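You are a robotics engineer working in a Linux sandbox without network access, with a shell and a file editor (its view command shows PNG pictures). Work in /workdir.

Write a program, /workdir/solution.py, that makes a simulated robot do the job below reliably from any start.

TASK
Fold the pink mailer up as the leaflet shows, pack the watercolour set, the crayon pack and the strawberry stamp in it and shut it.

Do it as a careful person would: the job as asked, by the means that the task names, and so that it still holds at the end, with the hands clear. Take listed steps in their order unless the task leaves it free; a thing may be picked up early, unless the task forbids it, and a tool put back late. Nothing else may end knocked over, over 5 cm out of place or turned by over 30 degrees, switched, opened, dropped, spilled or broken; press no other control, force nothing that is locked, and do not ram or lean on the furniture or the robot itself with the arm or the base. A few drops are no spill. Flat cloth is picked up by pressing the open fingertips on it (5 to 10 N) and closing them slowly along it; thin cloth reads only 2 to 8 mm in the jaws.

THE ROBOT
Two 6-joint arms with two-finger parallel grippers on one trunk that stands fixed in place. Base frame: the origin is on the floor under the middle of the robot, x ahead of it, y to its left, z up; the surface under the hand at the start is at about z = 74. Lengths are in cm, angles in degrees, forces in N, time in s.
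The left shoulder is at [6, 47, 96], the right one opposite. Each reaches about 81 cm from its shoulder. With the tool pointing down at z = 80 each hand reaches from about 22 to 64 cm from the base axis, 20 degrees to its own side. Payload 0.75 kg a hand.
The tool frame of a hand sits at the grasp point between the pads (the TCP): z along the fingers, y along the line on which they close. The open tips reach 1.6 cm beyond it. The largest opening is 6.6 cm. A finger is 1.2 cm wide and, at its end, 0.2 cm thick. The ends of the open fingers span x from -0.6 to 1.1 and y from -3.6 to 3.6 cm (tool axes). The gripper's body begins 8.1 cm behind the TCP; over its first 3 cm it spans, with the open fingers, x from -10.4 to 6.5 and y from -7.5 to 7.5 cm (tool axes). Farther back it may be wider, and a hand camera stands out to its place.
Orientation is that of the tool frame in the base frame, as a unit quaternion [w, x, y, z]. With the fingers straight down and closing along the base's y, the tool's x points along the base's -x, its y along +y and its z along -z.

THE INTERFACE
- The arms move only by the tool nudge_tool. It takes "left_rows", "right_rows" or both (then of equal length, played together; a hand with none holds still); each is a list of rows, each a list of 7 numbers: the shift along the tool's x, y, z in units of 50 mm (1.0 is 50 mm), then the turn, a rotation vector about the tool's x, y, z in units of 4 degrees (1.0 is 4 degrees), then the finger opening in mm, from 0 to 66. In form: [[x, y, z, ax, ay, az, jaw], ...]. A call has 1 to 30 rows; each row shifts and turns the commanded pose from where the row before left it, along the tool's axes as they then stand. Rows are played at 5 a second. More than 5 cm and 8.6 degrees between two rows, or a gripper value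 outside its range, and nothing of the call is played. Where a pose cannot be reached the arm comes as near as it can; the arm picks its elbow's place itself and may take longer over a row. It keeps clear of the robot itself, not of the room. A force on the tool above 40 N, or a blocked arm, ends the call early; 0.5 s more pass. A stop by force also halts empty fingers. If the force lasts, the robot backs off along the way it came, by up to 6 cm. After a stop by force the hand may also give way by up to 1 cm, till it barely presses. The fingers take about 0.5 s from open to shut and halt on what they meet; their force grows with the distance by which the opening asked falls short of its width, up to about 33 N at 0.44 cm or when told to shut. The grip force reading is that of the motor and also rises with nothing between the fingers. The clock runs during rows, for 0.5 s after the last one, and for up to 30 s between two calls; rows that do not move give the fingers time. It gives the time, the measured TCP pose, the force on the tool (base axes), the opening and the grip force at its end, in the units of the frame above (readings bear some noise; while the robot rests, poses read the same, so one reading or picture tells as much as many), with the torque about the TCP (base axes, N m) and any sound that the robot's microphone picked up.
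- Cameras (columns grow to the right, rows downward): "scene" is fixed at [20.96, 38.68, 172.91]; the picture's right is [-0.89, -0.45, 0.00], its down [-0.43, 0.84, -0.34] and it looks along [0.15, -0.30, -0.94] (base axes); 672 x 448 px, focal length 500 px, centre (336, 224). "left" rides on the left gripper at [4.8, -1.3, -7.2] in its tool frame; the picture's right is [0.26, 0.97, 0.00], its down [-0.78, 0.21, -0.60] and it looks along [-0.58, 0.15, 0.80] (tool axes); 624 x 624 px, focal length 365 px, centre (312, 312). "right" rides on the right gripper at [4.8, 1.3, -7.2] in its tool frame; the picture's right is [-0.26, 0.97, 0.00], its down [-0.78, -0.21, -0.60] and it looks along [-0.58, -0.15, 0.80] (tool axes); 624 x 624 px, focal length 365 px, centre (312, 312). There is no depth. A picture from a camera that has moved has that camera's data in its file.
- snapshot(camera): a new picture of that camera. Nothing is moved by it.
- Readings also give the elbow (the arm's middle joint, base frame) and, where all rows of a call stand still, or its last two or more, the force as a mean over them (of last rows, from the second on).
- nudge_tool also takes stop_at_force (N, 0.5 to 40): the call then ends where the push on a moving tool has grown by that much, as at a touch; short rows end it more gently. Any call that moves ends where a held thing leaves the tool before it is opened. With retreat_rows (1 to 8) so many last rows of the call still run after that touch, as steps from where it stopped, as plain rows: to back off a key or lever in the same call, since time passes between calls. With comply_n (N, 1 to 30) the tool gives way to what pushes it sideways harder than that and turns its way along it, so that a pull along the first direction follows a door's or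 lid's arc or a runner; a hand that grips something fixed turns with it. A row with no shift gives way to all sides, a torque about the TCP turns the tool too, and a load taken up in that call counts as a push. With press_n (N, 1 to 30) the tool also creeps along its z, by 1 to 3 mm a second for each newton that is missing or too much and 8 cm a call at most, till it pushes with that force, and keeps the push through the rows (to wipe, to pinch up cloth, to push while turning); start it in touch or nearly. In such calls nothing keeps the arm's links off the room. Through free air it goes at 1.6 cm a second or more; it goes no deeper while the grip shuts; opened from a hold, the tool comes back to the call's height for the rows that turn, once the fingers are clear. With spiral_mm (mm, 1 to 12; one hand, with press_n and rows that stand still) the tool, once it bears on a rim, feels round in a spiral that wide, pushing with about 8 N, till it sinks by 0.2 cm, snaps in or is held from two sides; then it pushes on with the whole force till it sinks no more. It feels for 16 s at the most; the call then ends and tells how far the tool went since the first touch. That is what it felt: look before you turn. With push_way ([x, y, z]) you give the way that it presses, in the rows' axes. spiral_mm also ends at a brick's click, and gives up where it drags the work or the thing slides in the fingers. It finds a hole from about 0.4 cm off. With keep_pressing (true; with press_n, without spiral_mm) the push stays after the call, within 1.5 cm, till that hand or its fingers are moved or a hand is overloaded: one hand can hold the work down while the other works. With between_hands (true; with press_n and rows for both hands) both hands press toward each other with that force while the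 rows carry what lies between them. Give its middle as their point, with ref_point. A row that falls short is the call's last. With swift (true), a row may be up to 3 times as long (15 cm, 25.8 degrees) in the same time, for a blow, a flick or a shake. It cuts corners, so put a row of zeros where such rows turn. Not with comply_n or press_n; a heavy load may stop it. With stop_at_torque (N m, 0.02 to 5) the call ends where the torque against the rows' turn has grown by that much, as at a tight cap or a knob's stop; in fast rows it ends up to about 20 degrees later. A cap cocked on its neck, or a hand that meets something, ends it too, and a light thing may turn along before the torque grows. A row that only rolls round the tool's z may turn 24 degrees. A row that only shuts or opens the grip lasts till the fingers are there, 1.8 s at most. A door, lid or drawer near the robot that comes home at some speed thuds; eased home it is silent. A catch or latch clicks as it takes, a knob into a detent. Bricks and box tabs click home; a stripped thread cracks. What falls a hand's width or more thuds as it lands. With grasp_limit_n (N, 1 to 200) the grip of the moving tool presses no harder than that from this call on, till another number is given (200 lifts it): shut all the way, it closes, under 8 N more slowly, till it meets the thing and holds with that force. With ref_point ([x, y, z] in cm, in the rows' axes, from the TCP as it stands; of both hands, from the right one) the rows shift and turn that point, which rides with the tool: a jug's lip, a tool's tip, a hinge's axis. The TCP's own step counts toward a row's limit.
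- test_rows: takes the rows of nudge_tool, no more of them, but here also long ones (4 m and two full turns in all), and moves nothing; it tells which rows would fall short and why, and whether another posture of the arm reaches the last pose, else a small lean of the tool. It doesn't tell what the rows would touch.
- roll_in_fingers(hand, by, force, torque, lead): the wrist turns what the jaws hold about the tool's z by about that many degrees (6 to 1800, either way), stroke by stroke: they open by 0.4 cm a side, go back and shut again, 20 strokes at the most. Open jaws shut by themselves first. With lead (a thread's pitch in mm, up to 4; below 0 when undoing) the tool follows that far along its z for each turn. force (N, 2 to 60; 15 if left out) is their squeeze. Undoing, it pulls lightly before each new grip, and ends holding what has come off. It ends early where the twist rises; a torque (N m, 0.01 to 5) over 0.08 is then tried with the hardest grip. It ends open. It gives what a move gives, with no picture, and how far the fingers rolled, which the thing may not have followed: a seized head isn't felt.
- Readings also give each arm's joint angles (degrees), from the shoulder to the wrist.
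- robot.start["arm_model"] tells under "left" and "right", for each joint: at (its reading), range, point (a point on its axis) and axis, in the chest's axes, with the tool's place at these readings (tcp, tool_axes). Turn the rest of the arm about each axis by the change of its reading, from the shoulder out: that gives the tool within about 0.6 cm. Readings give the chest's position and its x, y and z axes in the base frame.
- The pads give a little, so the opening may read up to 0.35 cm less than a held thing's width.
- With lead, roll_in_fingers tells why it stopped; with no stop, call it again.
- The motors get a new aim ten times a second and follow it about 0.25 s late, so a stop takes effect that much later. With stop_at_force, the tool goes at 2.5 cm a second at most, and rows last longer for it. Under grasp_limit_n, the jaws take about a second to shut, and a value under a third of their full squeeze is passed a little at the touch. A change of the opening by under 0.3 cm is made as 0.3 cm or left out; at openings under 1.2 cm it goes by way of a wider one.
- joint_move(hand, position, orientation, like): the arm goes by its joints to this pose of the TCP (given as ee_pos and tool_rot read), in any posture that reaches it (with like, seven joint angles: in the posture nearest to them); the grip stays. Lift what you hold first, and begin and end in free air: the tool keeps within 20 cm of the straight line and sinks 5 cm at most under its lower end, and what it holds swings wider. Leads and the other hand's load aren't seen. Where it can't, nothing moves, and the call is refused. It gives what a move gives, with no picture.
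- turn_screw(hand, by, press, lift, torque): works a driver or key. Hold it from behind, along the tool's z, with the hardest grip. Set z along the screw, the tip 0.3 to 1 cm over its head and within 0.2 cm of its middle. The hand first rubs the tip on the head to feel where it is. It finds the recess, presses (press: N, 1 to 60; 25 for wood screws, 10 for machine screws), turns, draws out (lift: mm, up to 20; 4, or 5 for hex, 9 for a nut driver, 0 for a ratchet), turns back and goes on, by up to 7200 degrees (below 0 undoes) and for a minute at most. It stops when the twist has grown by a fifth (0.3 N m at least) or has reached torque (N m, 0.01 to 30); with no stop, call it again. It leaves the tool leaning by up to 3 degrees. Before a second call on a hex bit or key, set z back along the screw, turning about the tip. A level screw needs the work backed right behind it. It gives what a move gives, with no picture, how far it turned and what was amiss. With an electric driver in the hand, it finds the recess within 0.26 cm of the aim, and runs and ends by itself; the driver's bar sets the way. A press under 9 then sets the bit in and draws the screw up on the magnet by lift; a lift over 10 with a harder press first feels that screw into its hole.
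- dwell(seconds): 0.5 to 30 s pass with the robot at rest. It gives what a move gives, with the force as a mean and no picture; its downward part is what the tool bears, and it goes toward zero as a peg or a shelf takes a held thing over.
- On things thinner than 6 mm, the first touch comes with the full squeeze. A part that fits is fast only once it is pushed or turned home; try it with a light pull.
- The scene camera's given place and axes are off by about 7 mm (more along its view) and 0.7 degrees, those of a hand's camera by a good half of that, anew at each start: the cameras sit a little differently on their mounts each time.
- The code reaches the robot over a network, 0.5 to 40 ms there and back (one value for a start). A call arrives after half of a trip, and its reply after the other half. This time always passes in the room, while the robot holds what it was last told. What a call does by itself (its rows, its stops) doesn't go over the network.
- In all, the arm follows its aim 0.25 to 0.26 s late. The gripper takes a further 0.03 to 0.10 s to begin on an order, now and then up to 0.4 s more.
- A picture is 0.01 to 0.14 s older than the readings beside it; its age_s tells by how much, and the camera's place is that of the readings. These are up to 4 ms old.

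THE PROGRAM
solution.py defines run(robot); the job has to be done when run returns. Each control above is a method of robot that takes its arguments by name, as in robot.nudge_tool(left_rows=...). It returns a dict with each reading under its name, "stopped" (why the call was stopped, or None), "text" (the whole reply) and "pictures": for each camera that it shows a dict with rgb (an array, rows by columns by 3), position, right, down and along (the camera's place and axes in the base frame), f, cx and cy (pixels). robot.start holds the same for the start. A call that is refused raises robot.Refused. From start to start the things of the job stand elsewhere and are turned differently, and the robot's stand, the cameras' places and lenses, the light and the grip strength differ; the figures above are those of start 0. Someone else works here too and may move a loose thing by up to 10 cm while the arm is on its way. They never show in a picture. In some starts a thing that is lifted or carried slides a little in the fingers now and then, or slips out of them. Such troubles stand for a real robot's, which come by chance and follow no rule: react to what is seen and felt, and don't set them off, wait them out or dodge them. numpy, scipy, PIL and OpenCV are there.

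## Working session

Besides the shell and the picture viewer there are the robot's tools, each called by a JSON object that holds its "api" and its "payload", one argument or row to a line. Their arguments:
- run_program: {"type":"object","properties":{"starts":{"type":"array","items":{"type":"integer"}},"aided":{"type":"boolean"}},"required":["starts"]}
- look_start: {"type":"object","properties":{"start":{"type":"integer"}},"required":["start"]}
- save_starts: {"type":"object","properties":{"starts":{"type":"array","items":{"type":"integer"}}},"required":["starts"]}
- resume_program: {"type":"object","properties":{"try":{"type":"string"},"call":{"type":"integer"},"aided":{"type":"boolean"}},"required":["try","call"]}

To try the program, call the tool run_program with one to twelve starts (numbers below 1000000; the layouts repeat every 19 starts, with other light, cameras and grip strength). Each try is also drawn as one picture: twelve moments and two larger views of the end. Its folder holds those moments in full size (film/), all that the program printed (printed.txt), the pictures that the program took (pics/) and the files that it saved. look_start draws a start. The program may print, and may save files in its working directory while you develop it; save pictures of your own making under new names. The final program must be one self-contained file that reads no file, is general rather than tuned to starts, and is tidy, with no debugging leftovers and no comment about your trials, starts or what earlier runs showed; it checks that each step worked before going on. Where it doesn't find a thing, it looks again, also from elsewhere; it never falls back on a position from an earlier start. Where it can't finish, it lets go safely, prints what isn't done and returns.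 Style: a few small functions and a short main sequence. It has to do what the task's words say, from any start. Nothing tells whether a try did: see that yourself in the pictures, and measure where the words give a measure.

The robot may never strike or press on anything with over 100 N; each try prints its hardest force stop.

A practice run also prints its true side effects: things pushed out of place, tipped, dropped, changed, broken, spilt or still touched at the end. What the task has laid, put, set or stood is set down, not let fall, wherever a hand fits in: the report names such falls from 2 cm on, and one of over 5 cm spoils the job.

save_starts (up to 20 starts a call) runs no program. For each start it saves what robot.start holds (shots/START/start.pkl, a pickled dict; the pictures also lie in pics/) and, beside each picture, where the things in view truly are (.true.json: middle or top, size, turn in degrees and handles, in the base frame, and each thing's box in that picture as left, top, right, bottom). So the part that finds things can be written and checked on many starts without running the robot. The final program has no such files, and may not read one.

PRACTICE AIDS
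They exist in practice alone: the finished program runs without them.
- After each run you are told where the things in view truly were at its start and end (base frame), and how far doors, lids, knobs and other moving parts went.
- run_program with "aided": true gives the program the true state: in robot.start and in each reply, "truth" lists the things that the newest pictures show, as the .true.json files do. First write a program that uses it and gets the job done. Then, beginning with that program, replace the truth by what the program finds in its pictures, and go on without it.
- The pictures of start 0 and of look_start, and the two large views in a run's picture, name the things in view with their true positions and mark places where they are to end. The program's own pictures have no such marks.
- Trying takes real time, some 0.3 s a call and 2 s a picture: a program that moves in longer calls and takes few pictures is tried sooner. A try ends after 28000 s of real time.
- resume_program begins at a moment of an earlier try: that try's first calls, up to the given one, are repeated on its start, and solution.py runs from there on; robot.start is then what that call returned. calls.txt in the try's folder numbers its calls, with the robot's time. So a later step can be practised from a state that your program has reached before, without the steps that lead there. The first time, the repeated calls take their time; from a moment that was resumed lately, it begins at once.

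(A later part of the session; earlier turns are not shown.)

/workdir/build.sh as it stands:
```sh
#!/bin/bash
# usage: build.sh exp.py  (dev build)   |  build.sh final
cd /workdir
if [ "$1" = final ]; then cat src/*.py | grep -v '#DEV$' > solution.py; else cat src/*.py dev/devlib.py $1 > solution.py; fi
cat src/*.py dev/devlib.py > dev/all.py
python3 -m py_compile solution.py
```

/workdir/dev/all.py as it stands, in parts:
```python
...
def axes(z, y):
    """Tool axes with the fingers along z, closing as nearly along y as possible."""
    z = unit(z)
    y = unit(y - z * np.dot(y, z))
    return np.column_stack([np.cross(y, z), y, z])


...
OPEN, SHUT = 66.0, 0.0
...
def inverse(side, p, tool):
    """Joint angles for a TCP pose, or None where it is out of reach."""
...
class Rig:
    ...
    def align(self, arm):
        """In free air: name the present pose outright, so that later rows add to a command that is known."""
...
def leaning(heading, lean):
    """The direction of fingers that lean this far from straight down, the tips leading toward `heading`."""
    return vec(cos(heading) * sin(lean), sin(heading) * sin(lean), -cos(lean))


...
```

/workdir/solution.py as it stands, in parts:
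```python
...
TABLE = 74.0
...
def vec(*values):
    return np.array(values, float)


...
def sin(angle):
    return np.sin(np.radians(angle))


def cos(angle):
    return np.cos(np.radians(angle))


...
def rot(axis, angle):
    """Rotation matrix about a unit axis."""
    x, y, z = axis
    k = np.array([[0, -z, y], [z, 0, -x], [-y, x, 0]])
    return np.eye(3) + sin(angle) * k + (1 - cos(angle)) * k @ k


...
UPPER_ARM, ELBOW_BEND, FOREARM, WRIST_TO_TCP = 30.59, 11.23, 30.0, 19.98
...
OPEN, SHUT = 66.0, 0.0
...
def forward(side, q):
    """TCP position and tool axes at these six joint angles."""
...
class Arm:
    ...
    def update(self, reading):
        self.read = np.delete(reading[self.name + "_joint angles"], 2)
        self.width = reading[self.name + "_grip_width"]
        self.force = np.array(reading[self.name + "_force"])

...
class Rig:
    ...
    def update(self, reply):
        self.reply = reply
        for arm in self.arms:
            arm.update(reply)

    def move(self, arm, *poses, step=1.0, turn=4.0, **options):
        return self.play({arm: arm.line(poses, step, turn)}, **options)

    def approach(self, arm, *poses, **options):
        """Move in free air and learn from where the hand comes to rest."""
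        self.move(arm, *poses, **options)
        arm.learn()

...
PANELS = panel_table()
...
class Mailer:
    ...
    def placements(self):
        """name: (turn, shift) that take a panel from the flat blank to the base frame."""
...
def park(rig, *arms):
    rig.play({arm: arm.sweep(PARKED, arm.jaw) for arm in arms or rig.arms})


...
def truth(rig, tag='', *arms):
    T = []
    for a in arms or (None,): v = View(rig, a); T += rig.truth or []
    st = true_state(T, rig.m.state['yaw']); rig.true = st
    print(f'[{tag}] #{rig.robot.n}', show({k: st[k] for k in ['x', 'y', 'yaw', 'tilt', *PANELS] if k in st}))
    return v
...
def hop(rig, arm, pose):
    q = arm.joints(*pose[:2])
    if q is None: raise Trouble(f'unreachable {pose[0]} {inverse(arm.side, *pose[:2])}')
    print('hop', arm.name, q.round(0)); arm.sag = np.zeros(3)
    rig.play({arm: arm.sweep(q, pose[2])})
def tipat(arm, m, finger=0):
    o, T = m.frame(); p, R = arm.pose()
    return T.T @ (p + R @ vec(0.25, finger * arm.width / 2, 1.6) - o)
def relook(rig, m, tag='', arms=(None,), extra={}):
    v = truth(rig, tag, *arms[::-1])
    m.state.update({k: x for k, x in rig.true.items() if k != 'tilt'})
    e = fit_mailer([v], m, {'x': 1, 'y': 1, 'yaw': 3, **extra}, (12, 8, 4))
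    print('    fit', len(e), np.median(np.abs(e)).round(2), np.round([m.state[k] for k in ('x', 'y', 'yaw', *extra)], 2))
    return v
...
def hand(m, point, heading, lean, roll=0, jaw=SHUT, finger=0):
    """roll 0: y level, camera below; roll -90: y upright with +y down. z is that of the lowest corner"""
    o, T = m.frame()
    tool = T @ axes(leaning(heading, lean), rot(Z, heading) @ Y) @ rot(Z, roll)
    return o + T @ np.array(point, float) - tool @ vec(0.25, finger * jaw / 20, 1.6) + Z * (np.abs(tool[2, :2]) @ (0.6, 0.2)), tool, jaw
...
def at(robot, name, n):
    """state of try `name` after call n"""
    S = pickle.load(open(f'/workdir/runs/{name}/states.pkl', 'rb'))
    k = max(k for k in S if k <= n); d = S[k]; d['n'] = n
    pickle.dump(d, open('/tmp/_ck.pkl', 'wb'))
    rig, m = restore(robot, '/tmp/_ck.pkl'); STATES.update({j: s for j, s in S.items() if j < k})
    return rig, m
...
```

```bash
cd /workdir; cat > dev/clear.py <<'EOF'
"""hand model and clearances (dev only); exec'd into the solution's globals"""
def _box(x, y, z, s=1.0):
    g = np.stack(np.meshgrid(*[np.linspace(a, b, max(2, int((b - a) / s) + 1)) for a, b in (x, y, z)], indexing='ij'), -1)
    k = np.ones(g.shape[:3], bool); k[1:-1, 1:-1, 1:-1] = False
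    return g[k]
_BODY = {'rail': _box((-2.3, 2.3), (-7.5, 7.5), (-11.1, -8.1)), 'cam': _box((2, 6.5), (-3, 3), (-11, -6.8)), 'dummy': _box((-10.4, -2), (-2.6, 2.6), (-13, -8.1)), 'wrist': _box((-3, 3), (-3, 3), (-23, -11), 1.5)}
def hand_points(arm, q, jaw):
    p, T = forward(arm.side, q + arm.offset); parts = dict(_BODY)
    t = np.linspace(0.35, 1, 8)
    parts['finger'] = np.array([(0.25 + a * (0.6 + 1.1 * k), s * (jaw / 20 + b * (0.2 + 2.2 * k)), 1.6 - 9.7 * k) for k in t for a in (-1, 1) for b in (0, 1) for s in (-1, 1)])
    out = {k: p + v @ T.T for k, v in parts.items()}
    w = p - T[:, 2] * WRIST_TO_TCP; qq = q + arm.offset
    e = vec(6, 47 * arm.side, 96) + rot(Z, -arm.side * qq[0]) @ rot(Y, qq[1] + ELBOW_BEND) @ Z * UPPER_ARM
    out['forearm'] = np.array([w + (e - w) * k + d * 3 for k in np.linspace(0, 0.7, 12) for d in np.vstack([np.eye(3), -np.eye(3)])])
    return out
def _poly_dist(P, outline):
    a, b = outline, np.roll(outline, -1, 0); d = b - a
    t = np.clip(((P[:, None, :2] - a[:, :2]) * d[:, :2]).sum(-1) / (d[:, :2] ** 2).sum(-1), 0, 1)
    dist = np.linalg.norm(P[:, None, :2] - a[:, :2] - t[..., None] * d[:, :2], axis=-1).min(1)
    cross = ((a[:, 1] > P[:, None, 1]) != (b[:, 1] > P[:, None, 1])) & (P[:, None, 0] < a[:, 0] + (P[:, None, 1] - a[:, 1]) * d[:, 0] / (d[:, 1] + 1e-12))
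    return np.hypot(np.where(cross.sum(1) % 2, 0, dist), P[:, 2] - 0.15)
def clearances(rig, m, arm, q, jaw, others):
    out = {}; H = hand_points(arm, q, jaw); pl = m.placements()
    for part, P in H.items():
        if part != 'finger': out[part, 'table'] = P[:, 2].min() - TABLE
        out[part, 'plate'] = np.hypot(np.maximum(P[:, 0] - 19.5, 0), np.maximum(np.maximum(P[:, 2] - 89, 84 - P[:, 2]), 0)).min()
        for name, (_, _, _, o) in PANELS.items():
            T, s = pl[name]
            if abs(T[2, 2]) > 0.999 and abs((s + T @ o[0])[2] - TABLE) < 0.5: continue
            out[part, name] = _poly_dist((P - s) @ T, o).min()
        if others is not None: out[part, 'other hand'] = np.linalg.norm(P[::3, None] - others[::3], axis=-1).min()
    return out
EOF
cat > dev/dry.py <<'EOF'
"""kinematic dry run of solution.py: catches unreachable poses, typos and tight clearances"""
import sys, os, io, contextlib, traceback
os.makedirs('/tmp/dry', exist_ok=True); os.chdir('/tmp/dry')
g = {'__name__': 'sol', 'DRY': True}
exec(compile(open('/workdir/solution.py').read(), 'solution.py', 'exec'), g)
exec(open('/workdir/dev/clear.py').read(), g)
np = g['np']; LIM = float(sys.argv[1]) if len(sys.argv) > 1 else 1.2
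class Fake:
    start = {}; Refused = Exception
    def __getattr__(self, n): return lambda **k: {}
margins = []; notes = {}
def play(self, tracks, **o):
    where = [f for f in traceback.extract_stack() if f.filename == 'solution.py' and f.name not in ('move', 'approach', 'both', 'hop', 'hops', 'travel', 'park', 'go', 'follow')][-2:]
    tag = '/'.join(f'{f.name}:{f.lineno}' for f in where)
    n = max(len(t) for t in tracks.values())
    for i in range(n):
        for arm, track in tracks.items():
            q, jaw = track[min(i, len(track) - 1)]
            arm.aim = arm.read = q; arm.jaw = jaw; arm.width = jaw / 10
            d = np.minimum(q - g['JOINT_LOW'], g['JOINT_HIGH'] - q); margins.append((round(d.min()), tag, arm.name, int(d.argmin()) + 1, q.round(0)))
        if LIM > 0 and (i % 2 == 0 or i == n - 1):
            for arm in tracks:
                other = self.left if arm is self.right else self.right
                O = np.vstack(list(g['hand_points'](other, other.aim, other.jaw).values()))
                for k, c in g['clearances'](self, self.m, arm, arm.aim, arm.jaw, O).items():
                    if c < (LIM + 1.5 if k[1] in ('plate', 'other hand') else LIM - 0.7 if k[0] == 'finger' else LIM): d = notes.setdefault((tag, arm.name[0]), {}); d[k] = min(c, d.get(k, 9))
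    self.reply = {'text': '', 'stopped': None}
    return True
g['Rig'].play = play; g['Rig'].update = lambda s, r: None
for n in ('truth', 'relook', 'checkpoint', 'where', 'ang', 'look', 'check', 'report'): g[n] = lambda *a, **k: None
g.update(g.get('DRY_STUBS', {}))
buf = io.StringIO()
try:
    with contextlib.redirect_stdout(buf): g['run'](Fake())
    print('dry ok; least margin', min(margins, key=lambda x: x[0]) if margins else None)
except Exception:
    print(''.join(l for l in traceback.format_exc().splitlines(True)[-12:] if '^^' not in l and '~~' not in l))
for (tag, a), d in notes.items(): print(tag, a, '; '.join(f"{k[0]}-{k[1] if isinstance(k[1], str) else k[1][0] + ' ' + 'LR'[k[1][1] < 0]} {c:.1f}" for k, c in d.items()))
EOF
cat > dev/e11.py <<'EOF'
def run(robot):
    rig, m = at(robot, '030_start5', 106)
    L, R = rig.arms
    relook(rig, m, 'moved'); m.state.update({'x': 38.26, 'y': 13.3, 'yaw': -8.4, 'back': 73, 'lid': 0, ('wing', 1): 16})
    H = lambda z: hand(m, (0, -7, z), 85, 28, -90)
    hop(rig, R, H(12)); rig.approach(R, H(1.2)); rig.move(R, H(-2.2), step=0.5); where(rig, m, 'hold', R)
    A = lambda a, c, z=0: hand(m, (-6.65 - (6.65 - c) * cos(a), 4.5, (6.65 - c) * sin(a) + z), 0, 8, -90, OPEN, 1)
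    hop(rig, L, A(0, -1.5, 12)); rig.approach(L, A(0, -1, 1.2)); rig.move(L, A(0, -0.8, -0.25), A(0, 1.6, -0.25), step=0.4); print(tipat(L, m, 1)); truth(rig, 'squeezed')
    for a, c in ((10, 1.6), (25, 1.6), (45, 1.4), (65, 1.1), (85, 1.5), (110, 1.5), (130, 1.5), (145, 1.5)):
        rig.move(L, A(a, c), step=0.5); print(tipat(L, m, 1), end=''); truth(rig, f'{a}', L)
    rig.update(rig.robot.dwell(seconds=8)); where(rig, m)
    rig.move(L, A(120, 1.5), A(95, 1.2), A(75, 0.5), A(75, -6)); park(rig, L); relook(rig, m, 'front')
EOF
./build.sh dev/e11.py; python3 dev/dry.py
```

```text
dry ok; least margin (13, 'run:728', 'right', 2, array([  56.,   54.,   72.,   22.,   28., -123.]))
run:730 l finger-plate 1.2; rail-plate 0.0
run:732 l rail-plate 1.7
```

```bash
cd /workdir; sed -i "s/hop(rig, L, A(0, -1.5, 12)); rig.approach(L, A(0, -1, 1.2))/hop(rig, L, A(0, 4, 12)); rig.approach(L, A(0, 3, 2), A(0, -1, 1.2))/; s/0, 8, -90, OPEN, 1/0, 5, -90, OPEN, 1/" dev/e11.py; ./build.sh dev/e11.py; python3 dev/dry.py
```

```text
dry ok; least margin (13, 'run:728', 'right', 2, array([  56.,   54.,   72.,   22.,   28., -123.]))
run:730 l rail-plate 0.0; finger-plate 1.8
run:732 l rail-plate 2.3
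```

{"api": "resume_program", "payload": {
  "try": "030_start5",
  "call": 106,
  "aided": true
}}

```text
start 5: the program ran to its end; ended at 247 s after 28 calls; force stops 0; side effects: prize is still touched; picture: runs/031_start5/film.png
truly, at the start (base frame, cm): pink mailer middle [31.0, 2.2, 74.1], turned -102.0 degrees; watercolour set middle [52.5, -29.1, 75.7], turned -86.0 degrees; pink mailer inside top [31.4, 2.2, 74.3], turned -102.0 degrees; crayon pack middle [43.7, -30.0, 75.7], turned -81.0 degrees; strawberry stamp middle [61.2, -28.2, 75.8], turned -79.0 degrees; pink mailer back wall middle [40.9, 0.1, 74.1], turned to -0.0 degrees (shut 90.0, open 0.0); pink mailer left outer wall middle [34.1, 16.2, 74.1], turned to 0.0 degrees (shut 90.0, open 0.0); pink mailer left back ear middle [43.6, 13.3, 74.1], turned to 0.0 degrees (shut 90.0, open 0.0); pink mailer front wall middle [21.2, 4.4, 74.1], turned to 0.0 degrees (shut 90.0, open 0.0); pink mailer left wall top middle [34.8, 19.8, 74.1], turned to 0.0 degrees (shut 90.0, open 0.0); pink mailer lid middle [50.5, -2.0, 74.1], turned to 0.0 degrees (shut 90.0, open 0.0); pink mailer right outer wall middle [28.0, -11.7, 74.1], turned to 0.0 degrees (shut 90.0, open 0.0); pink mailer right back ear middle [37.9, -13.1, 74.1], turned to 0.0 degrees (shut 90.0, open 0.0); pink mailer left front ear middle [24.2, 17.5, 74.1], turned to -0.0 degrees (shut 90.0, open 0.0); pink mailer left lid wing middle [53.2, 10.0, 74.1], turned to 0.0 degrees (shut 90.0, open 0.0); pink mailer left inner wall middle [35.6, 23.4, 74.1], turned to 0.0 degrees (shut 90.0, open 0.0)
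truly, at the end (base frame, cm): pink mailer middle [40.0, 14.5, 74.1], turned -102.0 degrees; watercolour set middle [52.5, -29.1, 75.7], turned -86.0 degrees; pink mailer inside top [40.4, 14.4, 74.3], turned -102.0 degrees; crayon pack middle [43.7, -30.0, 75.7], turned -81.0 degrees; strawberry stamp middle [61.2, -28.2, 75.8], turned -79.0 degrees; pink mailer right outer wall middle [37.1, 0.6, 74.2], turned to 0.0 degrees (shut 90.0, open 0.0); pink mailer right back ear middle [45.0, -0.3, 77.2], turned to -1.3 degrees (shut 90.0, open 0.0); pink mailer right wall top middle [36.4, -3.1, 74.2], turned to 0.9 degrees (shut 90.0, open 0.0); pink mailer back wall middle [47.7, 12.9, 77.3], turned to 69.1 degrees (shut 90.0, open 0.0); pink mailer right front ear middle [27.6, 3.3, 74.2], turned to 1.1 degrees (shut 90.0, open 0.0); pink mailer front wall middle [30.2, 16.5, 74.2], turned to 0.5 degrees (shut 90.0, open 0.0); pink mailer right inner wall middle [35.6, -6.7, 74.2], turned to 0.2 degrees (shut 90.0, open 0.0); pink mailer right lid wing middle [48.6, 0.2, 86.7], turned to 1.1 degrees (shut 90.0, open 0.0); pink mailer lid middle [51.1, 12.2, 86.6], turned to 0.6 degrees (shut 90.0, open 0.0); pink mailer left outer wall middle [42.9, 28.5, 74.2], turned to 0.0 degrees (shut 90.0, open 0.0); pink mailer left back ear middle [50.5, 26.1, 77.2], turned to -1.1 degrees (shut 90.0, open 0.0)
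truly, parts that move: pink mailer back wall turns from 90 (shut) to 0 (open) degrees: -0 at the start, -0 to 82.9 on the way, 69.1 at the end; pink mailer left outer wall turns from 90 (shut) to 0 (open) degrees: 0 at the start, 0 to 0.2 on the way, 0 at the end; pink mailer left back ear turns from 90 (shut) to 0 (open) degrees: 0 at the start, -1.2 to 0 on the way, -1.1 at the end; pink mailer front wall turns from 90 (shut) to 0 (open) degrees: 0 at the start, 0 to 5.4 on the way, 0.5 at the end; pink mailer left wall top turns from 90 (shut) to 0 (open) degrees: 0 at the start, 0 to 0 on the way, 0 at the end; pink mailer lid turns from 90 (shut) to 0 (open) degrees: 0 at the start, 0 to 1.6 on the way, 0.6 at the end; pink mailer right outer wall turns from 90 (shut) to 0 (open) degrees: 0 at the start, -1.5 to 0.3 on the way, 0 at the end; pink mailer right back ear turns from 90 (shut) to 0 (open) degrees: 0 at the start, -1.4 to 0 on the way, -1.3 at the end
[moved] #107 x=38.5 y=13.8 yaw=-8 back=73 Lw=16
    fit 216 0.06 [38.25 13.31 -8.4 ]
hop right [  56.   40.   69.   16.   43. -116.]
   learn right [-0.47 -0.41 -1.  ]
  (hold) r miss [0.5 0.9 2.2] 3deg F [-10. -15.  16.] w 0.0
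hop left [ 48.  13. 110.  -5.  55. 130.]
   learn left [-0.05 -0.02 -0.27]
[-12.34   4.28  -0.07]
[squeezed] #114 x=39.5 y=14.5 yaw=-10 back=70
[-11.79   4.63   0.64][10] #116 x=40.0 y=14.4 yaw=-12 front=5 back=69
[-10.95   4.33   2.32][25] #118 x=40.0 y=14.4 yaw=-12 back=69
[-10.09   4.33   3.83][45] #120 x=40.0 y=14.4 yaw=-12 back=69
[-8.87  4.34  5.2 ][65] #122 x=40.0 y=14.5 yaw=-12 back=69
[-6.96  4.39  5.21][85] #124 x=40.0 y=14.5 yaw=-12 back=69
[-4.76  4.3   4.94][110] #126 x=40.0 y=14.5 yaw=-12 back=69
[-3.16  4.32  4.13][130] #128 x=40.0 y=14.5 yaw=-12 back=69
[-2.11  4.37  3.18][145] #130 x=40.0 y=14.5 yaw=-12 back=69
  () l miss [ 0.5 -0.2  0.2] 1deg F [-4.  4.  2.] w 6.6 r miss [1.  1.1 2.2] 4deg F [ 1. -3. 12.] w 0.0
[front] #134 x=40.0 y=14.5 yaw=-12 back=69
    fit 189 0.07 [ 39.78  14.04 -12.07]
```

```bash
cd /workdir; cat dev/mont.py; ls runs/031_start5/film runs/031_start5/pics/*.png; python3 - <<'EOF'
from PIL import Image
a=Image.open('/workdir/runs/031_start5/pics/114_scene.png').crop((200,130,520,420)).resize((800,725),Image.LANCZOS); a.save('/workdir/pics/v.png')
EOF
```

```text
import sys
from PIL import Image, ImageDraw
def mont(files,out='/tmp/m.png',cols=3,rot=True,scale=1.0):
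    ims=[]
    for f in files:
        im=Image.open(f).convert('RGB')
        if rot and im.size[0]==im.size[1]: im=im.rotate(180)
        if scale!=1: im=im.resize((int(im.size[0]*scale),int(im.size[1]*scale)),Image.LANCZOS)
        ImageDraw.Draw(im).text((3,3),f.split('/')[-1],fill=(255,255,0))
        ims.append(im)
    w=max(i.size[0] for i in ims);h=max(i.size[1] for i in ims)
    cols=min(cols,len(ims))
    W=Image.new('RGB',(w*cols,h*((len(ims)+cols-1)//cols)))
    for j,im in enumerate(ims): W.paste(im,((j%cols)*w,(j//cols)*h))
    W.save(out)
if __name__=='__main__':
    mont(sys.argv[4:],sys.argv[1],int(sys.argv[2]),scale=float(sys.argv[3]))
runs/031_start5/pics/140_scene.png
runs/031_start5/pics/141_scene.png
runs/031_start5/pics/149_scene.png
runs/031_start5/pics/151_left.png
runs/031_start5/pics/153_left.png
runs/031_start5/pics/155_left.png
runs/031_start5/pics/157_left.png
runs/031_start5/pics/159_left.png
runs/031_start5/pics/161_left.png
runs/031_start5/pics/163_left.png
runs/031_start5/pics/165_left.png
runs/031_start5/pics/170_scene.png

runs/031_start5/film:
00_162s.png
01_174s.png
02_187s.png
03_199s.png
04_199s.png
05_199s.png
06_199s.png
07_211s.png
08_220s.png
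09_240s.png
10_247s.png
11_247s.pngTraceback (most recent call last):
  File "<stdin>", line 2, in <module>
    fp = builtins.open(filename, "rb")
FileNotFoundError: [Errno 2] No such file or directory: '/workdir/runs/031_start5/pics/114_scene.png'
```

View /workdir/pics/v.png

```text
The path /workdir/pics/v.png does not exist. Please provide a valid path.
```

```bash
cd /workdir; cat > dev/crop.py <<'EOF'
"""crop.py out x0 y0 x1 y1 scale files..."""
import sys
from PIL import Image, ImageDraw
box=tuple(map(int,sys.argv[2:6])); s=float(sys.argv[6]); ims=[]
for f in sys.argv[7:]:
    im=Image.open(f).convert('RGB').crop(box); im=im.resize((int(im.size[0]*s),int(im.size[1]*s)),Image.LANCZOS); ImageDraw.Draw(im).text((3,3),f.split('/')[-1],fill=(255,255,0)); ims.append(im)
c=min(len(ims),max(1,1400//ims[0].size[0])); w,h=ims[0].size
W=Image.new('RGB',(w*c,h*((len(ims)+c-1)//c)))
for j,im in enumerate(ims): W.paste(im,(j%c*w,j//c*h))
W.save(sys.argv[1])
EOF
python3 dev/crop.py pics/v.png 180 130 480 420 2.2 runs/031_start5/pics/141_scene.png runs/031_start5/pics/149_scene.png
```

```text
(no output)
```

View /workdir/pics/v.png

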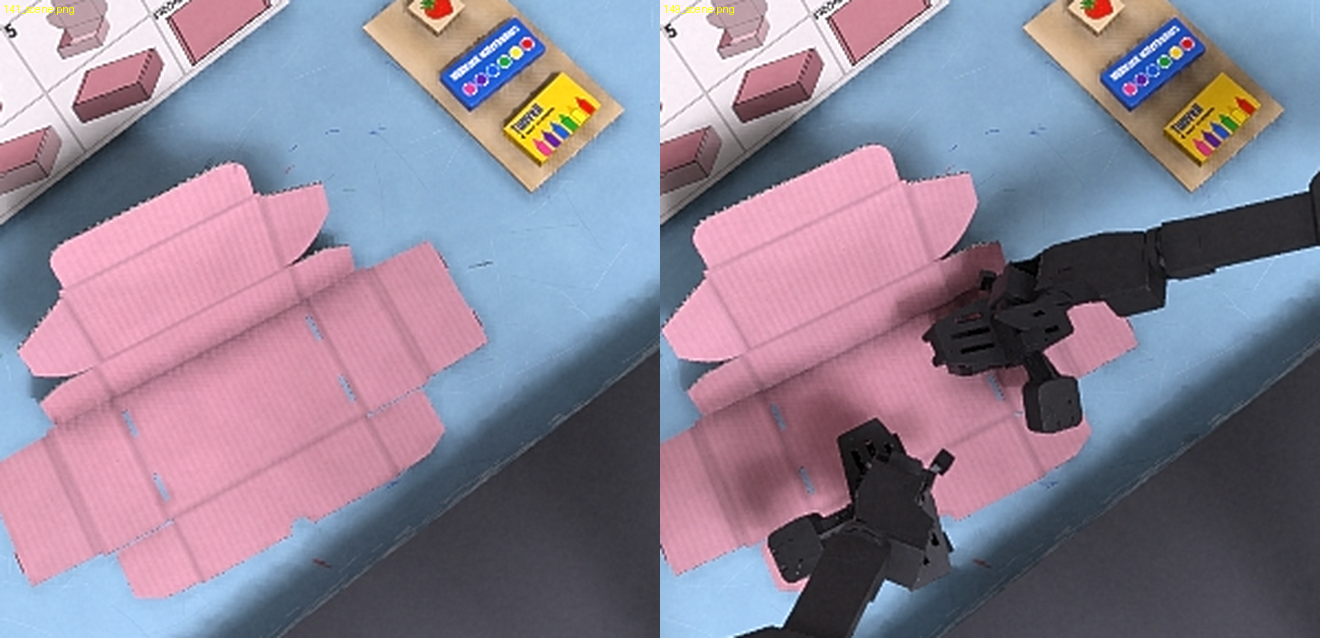

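```bash
cd /workdir; cat > dev/e12.py <<'EOF'
def run(robot):
    rig, m = at(robot, '030_start5', 106)
    L, R = rig.arms
    data = []
    for a, (x, y), hd, lean in ((L, (42, 48), -30, 20), (L, (48, 44), -100, 35), (R, (28, -40), 40, 30)):
        rig.align(a)
        P = lambda dx, dy, z: (vec(x + dx, y + dy, 75.6 + z), axes(leaning(hd, lean), rot(Z, hd) @ Y), SHUT)
        hop(rig, a, P(0, 0, 8))
        for d in ((0, 0, 1), (0, 0, -0.5), (0, 0, -1.5), (0, 0, -2.5), (1.5, 0, -2.5), (-1.5, 0, -2.5), (0, 2, -2.5), (0, -2, -2.5), (0, 0, -1), (0, 0, 2)):
            rig.move(a, P(*d), step=0.5); r = rig.reply
            data.append((a.side, inverse(a.side, *a.told), a.read, r[a.name + '_force'], r[a.name + '_moment'], r[a.name + '_ee_pos'], d))
        rig.move(a, P(0, 0, 8)); park(rig, a)
    pickle.dump(data, open('press.pkl', 'wb'))
EOF
./build.sh dev/e12.py; sed -i 's/^g\[.Rig.\].play = play;/g["Rig"].align = lambda s, a: None; g["Rig"].play = play;/' dev/dry.py
```

```text
(no output)
```

{"api": "resume_program", "payload": {
  "try": "030_start5",
  "call": 106,
  "aided": true
}}

```text
start 5: the program crashed; ended at 258 s after 29 calls; force stops 8, the hardest at 56 N; side effects: none; picture: runs/032_start5/film.png
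truly, at the start (base frame, cm): pink mailer middle [31.0, 2.2, 74.1], turned -102.0 degrees; watercolour set middle [52.5, -29.1, 75.7], turned -86.0 degrees; pink mailer inside top [31.4, 2.2, 74.3], turned -102.0 degrees; crayon pack middle [43.7, -30.0, 75.7], turned -81.0 degrees; strawberry stamp middle [61.2, -28.2, 75.8], turned -79.0 degrees; pink mailer back wall middle [40.9, 0.1, 74.1], turned to -0.0 degrees (shut 90.0, open 0.0); pink mailer left outer wall middle [34.1, 16.2, 74.1], turned to 0.0 degrees (shut 90.0, open 0.0); pink mailer left back ear middle [43.6, 13.3, 74.1], turned to 0.0 degrees (shut 90.0, open 0.0); pink mailer front wall middle [21.2, 4.4, 74.1], turned to 0.0 degrees (shut 90.0, open 0.0); pink mailer left wall top middle [34.8, 19.8, 74.1], turned to 0.0 degrees (shut 90.0, open 0.0); pink mailer lid middle [50.5, -2.0, 74.1], turned to 0.0 degrees (shut 90.0, open 0.0); pink mailer right outer wall middle [28.0, -11.7, 74.1], turned to 0.0 degrees (shut 90.0, open 0.0); pink mailer right back ear middle [37.9, -13.1, 74.1], turned to 0.0 degrees (shut 90.0, open 0.0); pink mailer left front ear middle [24.2, 17.5, 74.1], turned to -0.0 degrees (shut 90.0, open 0.0); pink mailer left lid wing middle [53.2, 10.0, 74.1], turned to 0.0 degrees (shut 90.0, open 0.0); pink mailer left inner wall middle [35.6, 23.4, 74.1], turned to 0.0 degrees (shut 90.0, open 0.0)
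truly, at the end (base frame, cm): pink mailer middle [38.5, 13.8, 74.1], turned -98.0 degrees; watercolour set middle [52.5, -29.1, 75.7], turned -86.0 degrees; pink mailer inside top [38.9, 13.7, 74.3], turned -98.0 degrees; crayon pack middle [43.7, -30.0, 75.7], turned -81.0 degrees; strawberry stamp middle [61.2, -28.2, 75.8], turned -79.0 degrees; pink mailer left lid wing middle [49.8, 24.5, 87.2], turned to 16.1 degrees (shut 90.0, open 0.0); pink mailer tuck flap middle [51.3, 12.0, 96.1], turned to 0.5 degrees (shut 90.0, open 0.0); pink mailer left back ear middle [48.0, 26.1, 77.3], turned to -1.2 degrees (shut 90.0, open 0.0); pink mailer left inner wall middle [41.5, 35.2, 74.2], turned to -0.1 degrees (shut 90.0, open 0.0); pink mailer left wall top middle [41.0, 31.6, 74.2], turned to -0.0 degrees (shut 90.0, open 0.0); prize board middle [52.5, -29.1, 74.4], turned -84.0 degrees; pink mailer lid middle [48.7, 12.4, 86.9], turned to 1.2 degrees (shut 90.0, open 0.0); pink mailer left outer wall middle [40.5, 27.9, 74.2], turned to 0.1 degrees (shut 90.0, open 0.0); pink mailer left front ear middle [30.5, 28.5, 74.2], turned to 0.4 degrees (shut 90.0, open 0.0); pink mailer back wall middle [46.1, 12.7, 77.4], turned to 73.3 degrees (shut 90.0, open 0.0); pink mailer front wall middle [28.6, 15.2, 74.2], turned to 0.1 degrees (shut 90.0, open 0.0)
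truly, parts that move: pink mailer back wall turns from 90 (shut) to 0 (open) degrees: -0 at the start, -0 to 73.3 on the way, 73.3 at the end; pink mailer left outer wall turns from 90 (shut) to 0 (open) degrees: 0 at the start, 0 to 0.1 on the way, 0.1 at the end; pink mailer left back ear turns from 90 (shut) to 0 (open) degrees: 0 at the start, -1.2 to 0 on the way, -1.2 at the end; pink mailer front wall turns from 90 (shut) to 0 (open) degrees: 0 at the start, 0 to 0.1 on the way, 0.1 at the end; pink mailer left wall top turns from 90 (shut) to 0 (open) degrees: 0 at the start, 0 to 0 on the way, -0 at the end; pink mailer lid turns from 90 (shut) to 0 (open) degrees: 0 at the start, 0 to 1.2 on the way, 1.2 at the end; pink mailer right outer wall turns from 90 (shut) to 0 (open) degrees: 0 at the start, 0 to 0 on the way, 0 at the end; pink mailer right back ear turns from 90 (shut) to 0 (open) degrees: 0 at the start, 0 to 0 on the way, 0 at the end
hop left [ -8.   9. 129.  25.  29. -62.]
SHORT left stopped in row 2 (left hand): the force on the tool passed its limit at 51 N (the readings are from after the stop); the commanded pose is now the measured one []
SHORT left stopped in row 5 (left hand): the force on the tool passed its limit at 41 N (the readings are from after the stop); the commanded pose is now the measured one []
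SHORT left stopped in row 5 (left hand): the force on the tool passed its limit at 51 N (the readings are from after the stop); the commanded pose is now the measured one []
SHORT left stopped in row 6 (left hand): the force on the tool passed its limit at 40 N (the readings are from after the stop); the commanded pose is now the measured one []
SHORT left stopped in row 8 (left hand): the force on the tool passed its limit at 56 N (the readings are from after the stop); the commanded pose is now the measured one []
hop left [ -11.   32.   95.   33.   71. -130.]
SHORT left stopped in row 3 (left hand): the force on the tool passed its limit at 40 N (the readings are from after the stop); the commanded pose is now the measured one []
SHORT left stopped in row 6 (left hand): the force on the tool passed its limit at 40 N (the readings are from after the stop); the commanded pose is now the measured one []
SHORT left stopped in row 6 (left hand): the force on the tool passed its limit at 42 N (the readings are from after the stop); the commanded pose is now the measured one []
Traceback (most recent call last):
  File "solution.py", line 730, in run
    hop(rig, a, P(0, 0, 8))
    ~~~^^^^^^^^^^^^^^^^^^^^
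  File "solution.py", line 648, in hop
    if q is None: raise Trouble(f'unreachable {pose[0]} {inverse(arm.side, *pose[:2])}')
                  ^^^^^^^^^^^^^^^^^^^^^^^^^^^^^^^^^^^^^^^^^^^^^^^^^^^^^^^^^^^^^^^^^^^^^^
<run_path>.Trouble: unreachable [ 28.  -40.   83.6] [   2.31  -13.43  162.25   70.21   18.96 -102.96]
```

```bash
cd /workdir; cat > dev/e12.py <<'EOF'
def run(robot):
    rig, m = at(robot, '030_start5', 106)
    L, R = rig.arms
    data = []
    for a, (x, y), hd, lean in ((L, (54, 38), -100, 25), (R, (33, -16), 70, 30), (R, (44, -12), 30, 15)):
        rig.align(a)
        P = lambda dx, dy, z: (vec(x + dx, y + dy, 75.6 + z), axes(leaning(hd, lean), rot(Z, hd) @ Y), SHUT)
        hop(rig, a, P(0, 0, 8))
        for d in ((0, 0, 1), (0, 0, -0.3), (0, 0, -0.7), (0, 0, -1.1), (0.7, 0, -1), (-0.7, 0, -1), (0, 0.7, -1), (0, -0.7, -1), (0, 0, -0.5), (0, 0, 2), (3, 0, 2), (0, 3, 2), (0, 0, 2)):
            ok = rig.move(a, P(*d), step=0.5); r = rig.reply
            if ok and r.get('time_s'): data.append((a.side, inverse(a.side, *a.told), a.read, r[a.name + '_force'], r[a.name + '_moment'], r[a.name + '_ee_pos'], d))
        rig.move(a, P(0, 0, 8)); park(rig, a)
        pickle.dump(data, open('press.pkl', 'wb'))
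EOF
./build.sh dev/e12.py; python3 dev/dry.py
```

```text
dry ok; least margin (3, 'run:732', 'right', 5, array([ 44.,  25., 123.,  75.,  11., -93.]))
run:732 r dummy-wing R 0.5
```

```bash
cd /workdir; sed -i 's/(R, (33, -16), 70, 30), (R, (44, -12), 30, 15)/(R, (40, -14), 80, 30), (R, (48, -15), 10, 15)/' dev/e12.py; ./build.sh dev/e12.py; python3 dev/dry.py
```

```text
dry ok; least margin (13, 'run:732', 'right', 5, array([ 36.,  36., 110.,  65.,  21., -98.]))
run:732 r rail-wing R 1.1
```

{"api": "resume_program", "payload": {
  "try": "030_start5",
  "call": 106,
  "aided": true
}}

```text
start 5: the program ran to its end; ended at 291 s after 51 calls; force stops 3, the hardest at 40 N; side effects: none; picture: runs/033_start5/film.png
truly, at the start (base frame, cm): pink mailer middle [31.0, 2.2, 74.1], turned -102.0 degrees; watercolour set middle [52.5, -29.1, 75.7], turned -86.0 degrees; pink mailer inside top [31.4, 2.2, 74.3], turned -102.0 degrees; crayon pack middle [43.7, -30.0, 75.7], turned -81.0 degrees; strawberry stamp middle [61.2, -28.2, 75.8], turned -79.0 degrees; pink mailer back wall middle [40.9, 0.1, 74.1], turned to -0.0 degrees (shut 90.0, open 0.0); pink mailer left outer wall middle [34.1, 16.2, 74.1], turned to 0.0 degrees (shut 90.0, open 0.0); pink mailer left back ear middle [43.6, 13.3, 74.1], turned to 0.0 degrees (shut 90.0, open 0.0); pink mailer front wall middle [21.2, 4.4, 74.1], turned to 0.0 degrees (shut 90.0, open 0.0); pink mailer left wall top middle [34.8, 19.8, 74.1], turned to 0.0 degrees (shut 90.0, open 0.0); pink mailer lid middle [50.5, -2.0, 74.1], turned to 0.0 degrees (shut 90.0, open 0.0); pink mailer right outer wall middle [28.0, -11.7, 74.1], turned to 0.0 degrees (shut 90.0, open 0.0); pink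 mailer right back ear middle [37.9, -13.1, 74.1], turned to 0.0 degrees (shut 90.0, open 0.0); pink mailer left front ear middle [24.2, 17.5, 74.1], turned to -0.0 degrees (shut 90.0, open 0.0); pink mailer left lid wing middle [53.2, 10.0, 74.1], turned to 0.0 degrees (shut 90.0, open 0.0); pink mailer left inner wall middle [35.6, 23.4, 74.1], turned to 0.0 degrees (shut 90.0, open 0.0)
truly, at the end (base frame, cm): pink mailer middle [38.5, 13.8, 74.1], turned -98.0 degrees; watercolour set middle [52.5, -29.1, 75.7], turned -86.0 degrees; pink mailer inside top [38.9, 13.7, 74.3], turned -98.0 degrees; crayon pack middle [43.7, -30.0, 75.7], turned -81.0 degrees; strawberry stamp middle [61.2, -28.2, 75.8], turned -79.0 degrees; pink mailer left lid wing middle [49.8, 24.5, 87.2], turned to 16.1 degrees (shut 90.0, open 0.0); pink mailer tuck flap middle [51.3, 12.0, 96.1], turned to 0.5 degrees (shut 90.0, open 0.0); pink mailer left back ear middle [48.0, 26.1, 77.3], turned to -1.2 degrees (shut 90.0, open 0.0); pink mailer left inner wall middle [41.5, 35.2, 74.2], turned to -0.1 degrees (shut 90.0, open 0.0); prize board middle [52.5, -29.1, 74.4], turned -84.0 degrees; pink mailer left wall top middle [41.0, 31.6, 74.2], turned to -0.0 degrees (shut 90.0, open 0.0); pink mailer lid middle [48.8, 12.4, 86.9], turned to 1.2 degrees (shut 90.0, open 0.0); pink mailer left outer wall middle [40.5, 27.9, 74.2], turned to 0.1 degrees (shut 90.0, open 0.0); pink mailer left front ear middle [30.5, 28.5, 74.2], turned to 0.4 degrees (shut 90.0, open 0.0); pink mailer back wall middle [46.1, 12.7, 77.4], turned to 73.2 degrees (shut 90.0, open 0.0); pink mailer right lid wing middle [47.0, 0.2, 87.0], turned to 1.2 degrees (shut 90.0, open 0.0)
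truly, parts that move: pink mailer back wall turns from 90 (shut) to 0 (open) degrees: -0 at the start, -0 to 73.3 on the way, 73.2 at the end; pink mailer left outer wall turns from 90 (shut) to 0 (open) degrees: 0 at the start, 0 to 0.1 on the way, 0.1 at the end; pink mailer left back ear turns from 90 (shut) to 0 (open) degrees: 0 at the start, -1.2 to 0 on the way, -1.2 at the end; pink mailer front wall turns from 90 (shut) to 0 (open) degrees: 0 at the start, 0 to 0.1 on the way, 0.1 at the end; pink mailer left wall top turns from 90 (shut) to 0 (open) degrees: 0 at the start, 0 to 0 on the way, -0 at the end; pink mailer lid turns from 90 (shut) to 0 (open) degrees: 0 at the start, 0 to 1.2 on the way, 1.2 at the end; pink mailer right outer wall turns from 90 (shut) to 0 (open) degrees: 0 at the start, 0 to 0.3 on the way, 0.3 at the end; pink mailer right back ear turns from 90 (shut) to 0 (open) degrees: 0 at the start, -1.3 to 0 on the way, -1.3 at the end
hop left [   1.   38.   80.   25.   69. -112.]
SHORT left stopped in row 1 (left hand): the force on the tool passed its limit at 40 N (the readings are from after the stop); the commanded pose is now the measured one []
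hop right [ 35.  23. 109.  44.  31. -75.]
SHORT right stopped in row 1 (right hand): the force on the tool passed its limit at 40 N (the readings are from after the stop); the commanded pose is now the measured one []
hop right [39. 34. 84. -7. 47. 37.]
SHORT right stopped in row 2 (right hand): the force on the tool passed its limit at 40 N (the readings are from after the stop); the commanded pose is now the measured one []
```

```bash
cd /workdir; ls; ls dev src runs; wc -l src/* dev/*.py; cat build.sh
```

```text
__pycache__
build.sh
dev
last.sh
pics
runs
shots
solution.py
src
start0
dev:
all.py
clear.py
crop.py
devlib.py
dry.py
e1.py
e10.py
e11.py
e12.py
e2.py
e3.py
e4.py
e5.py
e6.py
e7.py
e8.py
e9.py
fit0.py
fit1.py
fit2.py
fitA.py
fitB.py
geo1.py
kin.py
lib0.py
maps.py
mont.py
ortho.py
t1.py

runs:
002_start0
003_start0
004_start11
005_start5
006_start5
007_start5
008_start5
009_start5
010_start5
011_start5
012_start5
013_start5
014_start5
015_start5
016_start5
017_start11
017_start12
017_start18
017_start5
018_start5
019_start5
020_start5
021_start5
022_start5
023_start5
024_start5
025_start5
026_start5
027_start5
028_start5
029_start5
030_start5
031_start5
032_start5
033_start5

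src:
a_head.py
b_arm.py
c_vision.py
d_setup.py
    61 src/a_head.py
   171 src/b_arm.py
   275 src/c_vision.py
    58 src/d_setup.py
   722 dev/all.py
    32 dev/clear.py
    10 dev/crop.py
   157 dev/devlib.py
    38 dev/dry.py
    10 dev/e1.py
    17 dev/e10.py
    12 dev/e11.py
    13 dev/e12.py
    17 dev/e2.py
    28 dev/e3.py
    21 dev/e4.py
    23 dev/e5.py
    21 dev/e6.py
    22 dev/e7.py
    25 dev/e8.py
    23 dev/e9.py
    76 dev/fit0.py
    19 dev/fit1.py
    46 dev/fit2.py
    19 dev/fitA.py
    16 dev/fitB.py
    32 dev/geo1.py
    25 dev/kin.py
    17 dev/lib0.py
    17 dev/maps.py
    17 dev/mont.py
    15 dev/ortho.py
     9 dev/t1.py
  2064 total
#!/bin/bash
# usage: build.sh exp.py  (dev build)   |  build.sh final
cd /workdir
if [ "$1" = final ]; then cat src/*.py | grep -v '#DEV$' > solution.py; else cat src/*.py dev/devlib.py $1 > solution.py; fi
cat src/*.py dev/devlib.py > dev/all.py
python3 -m py_compile solution.py
```

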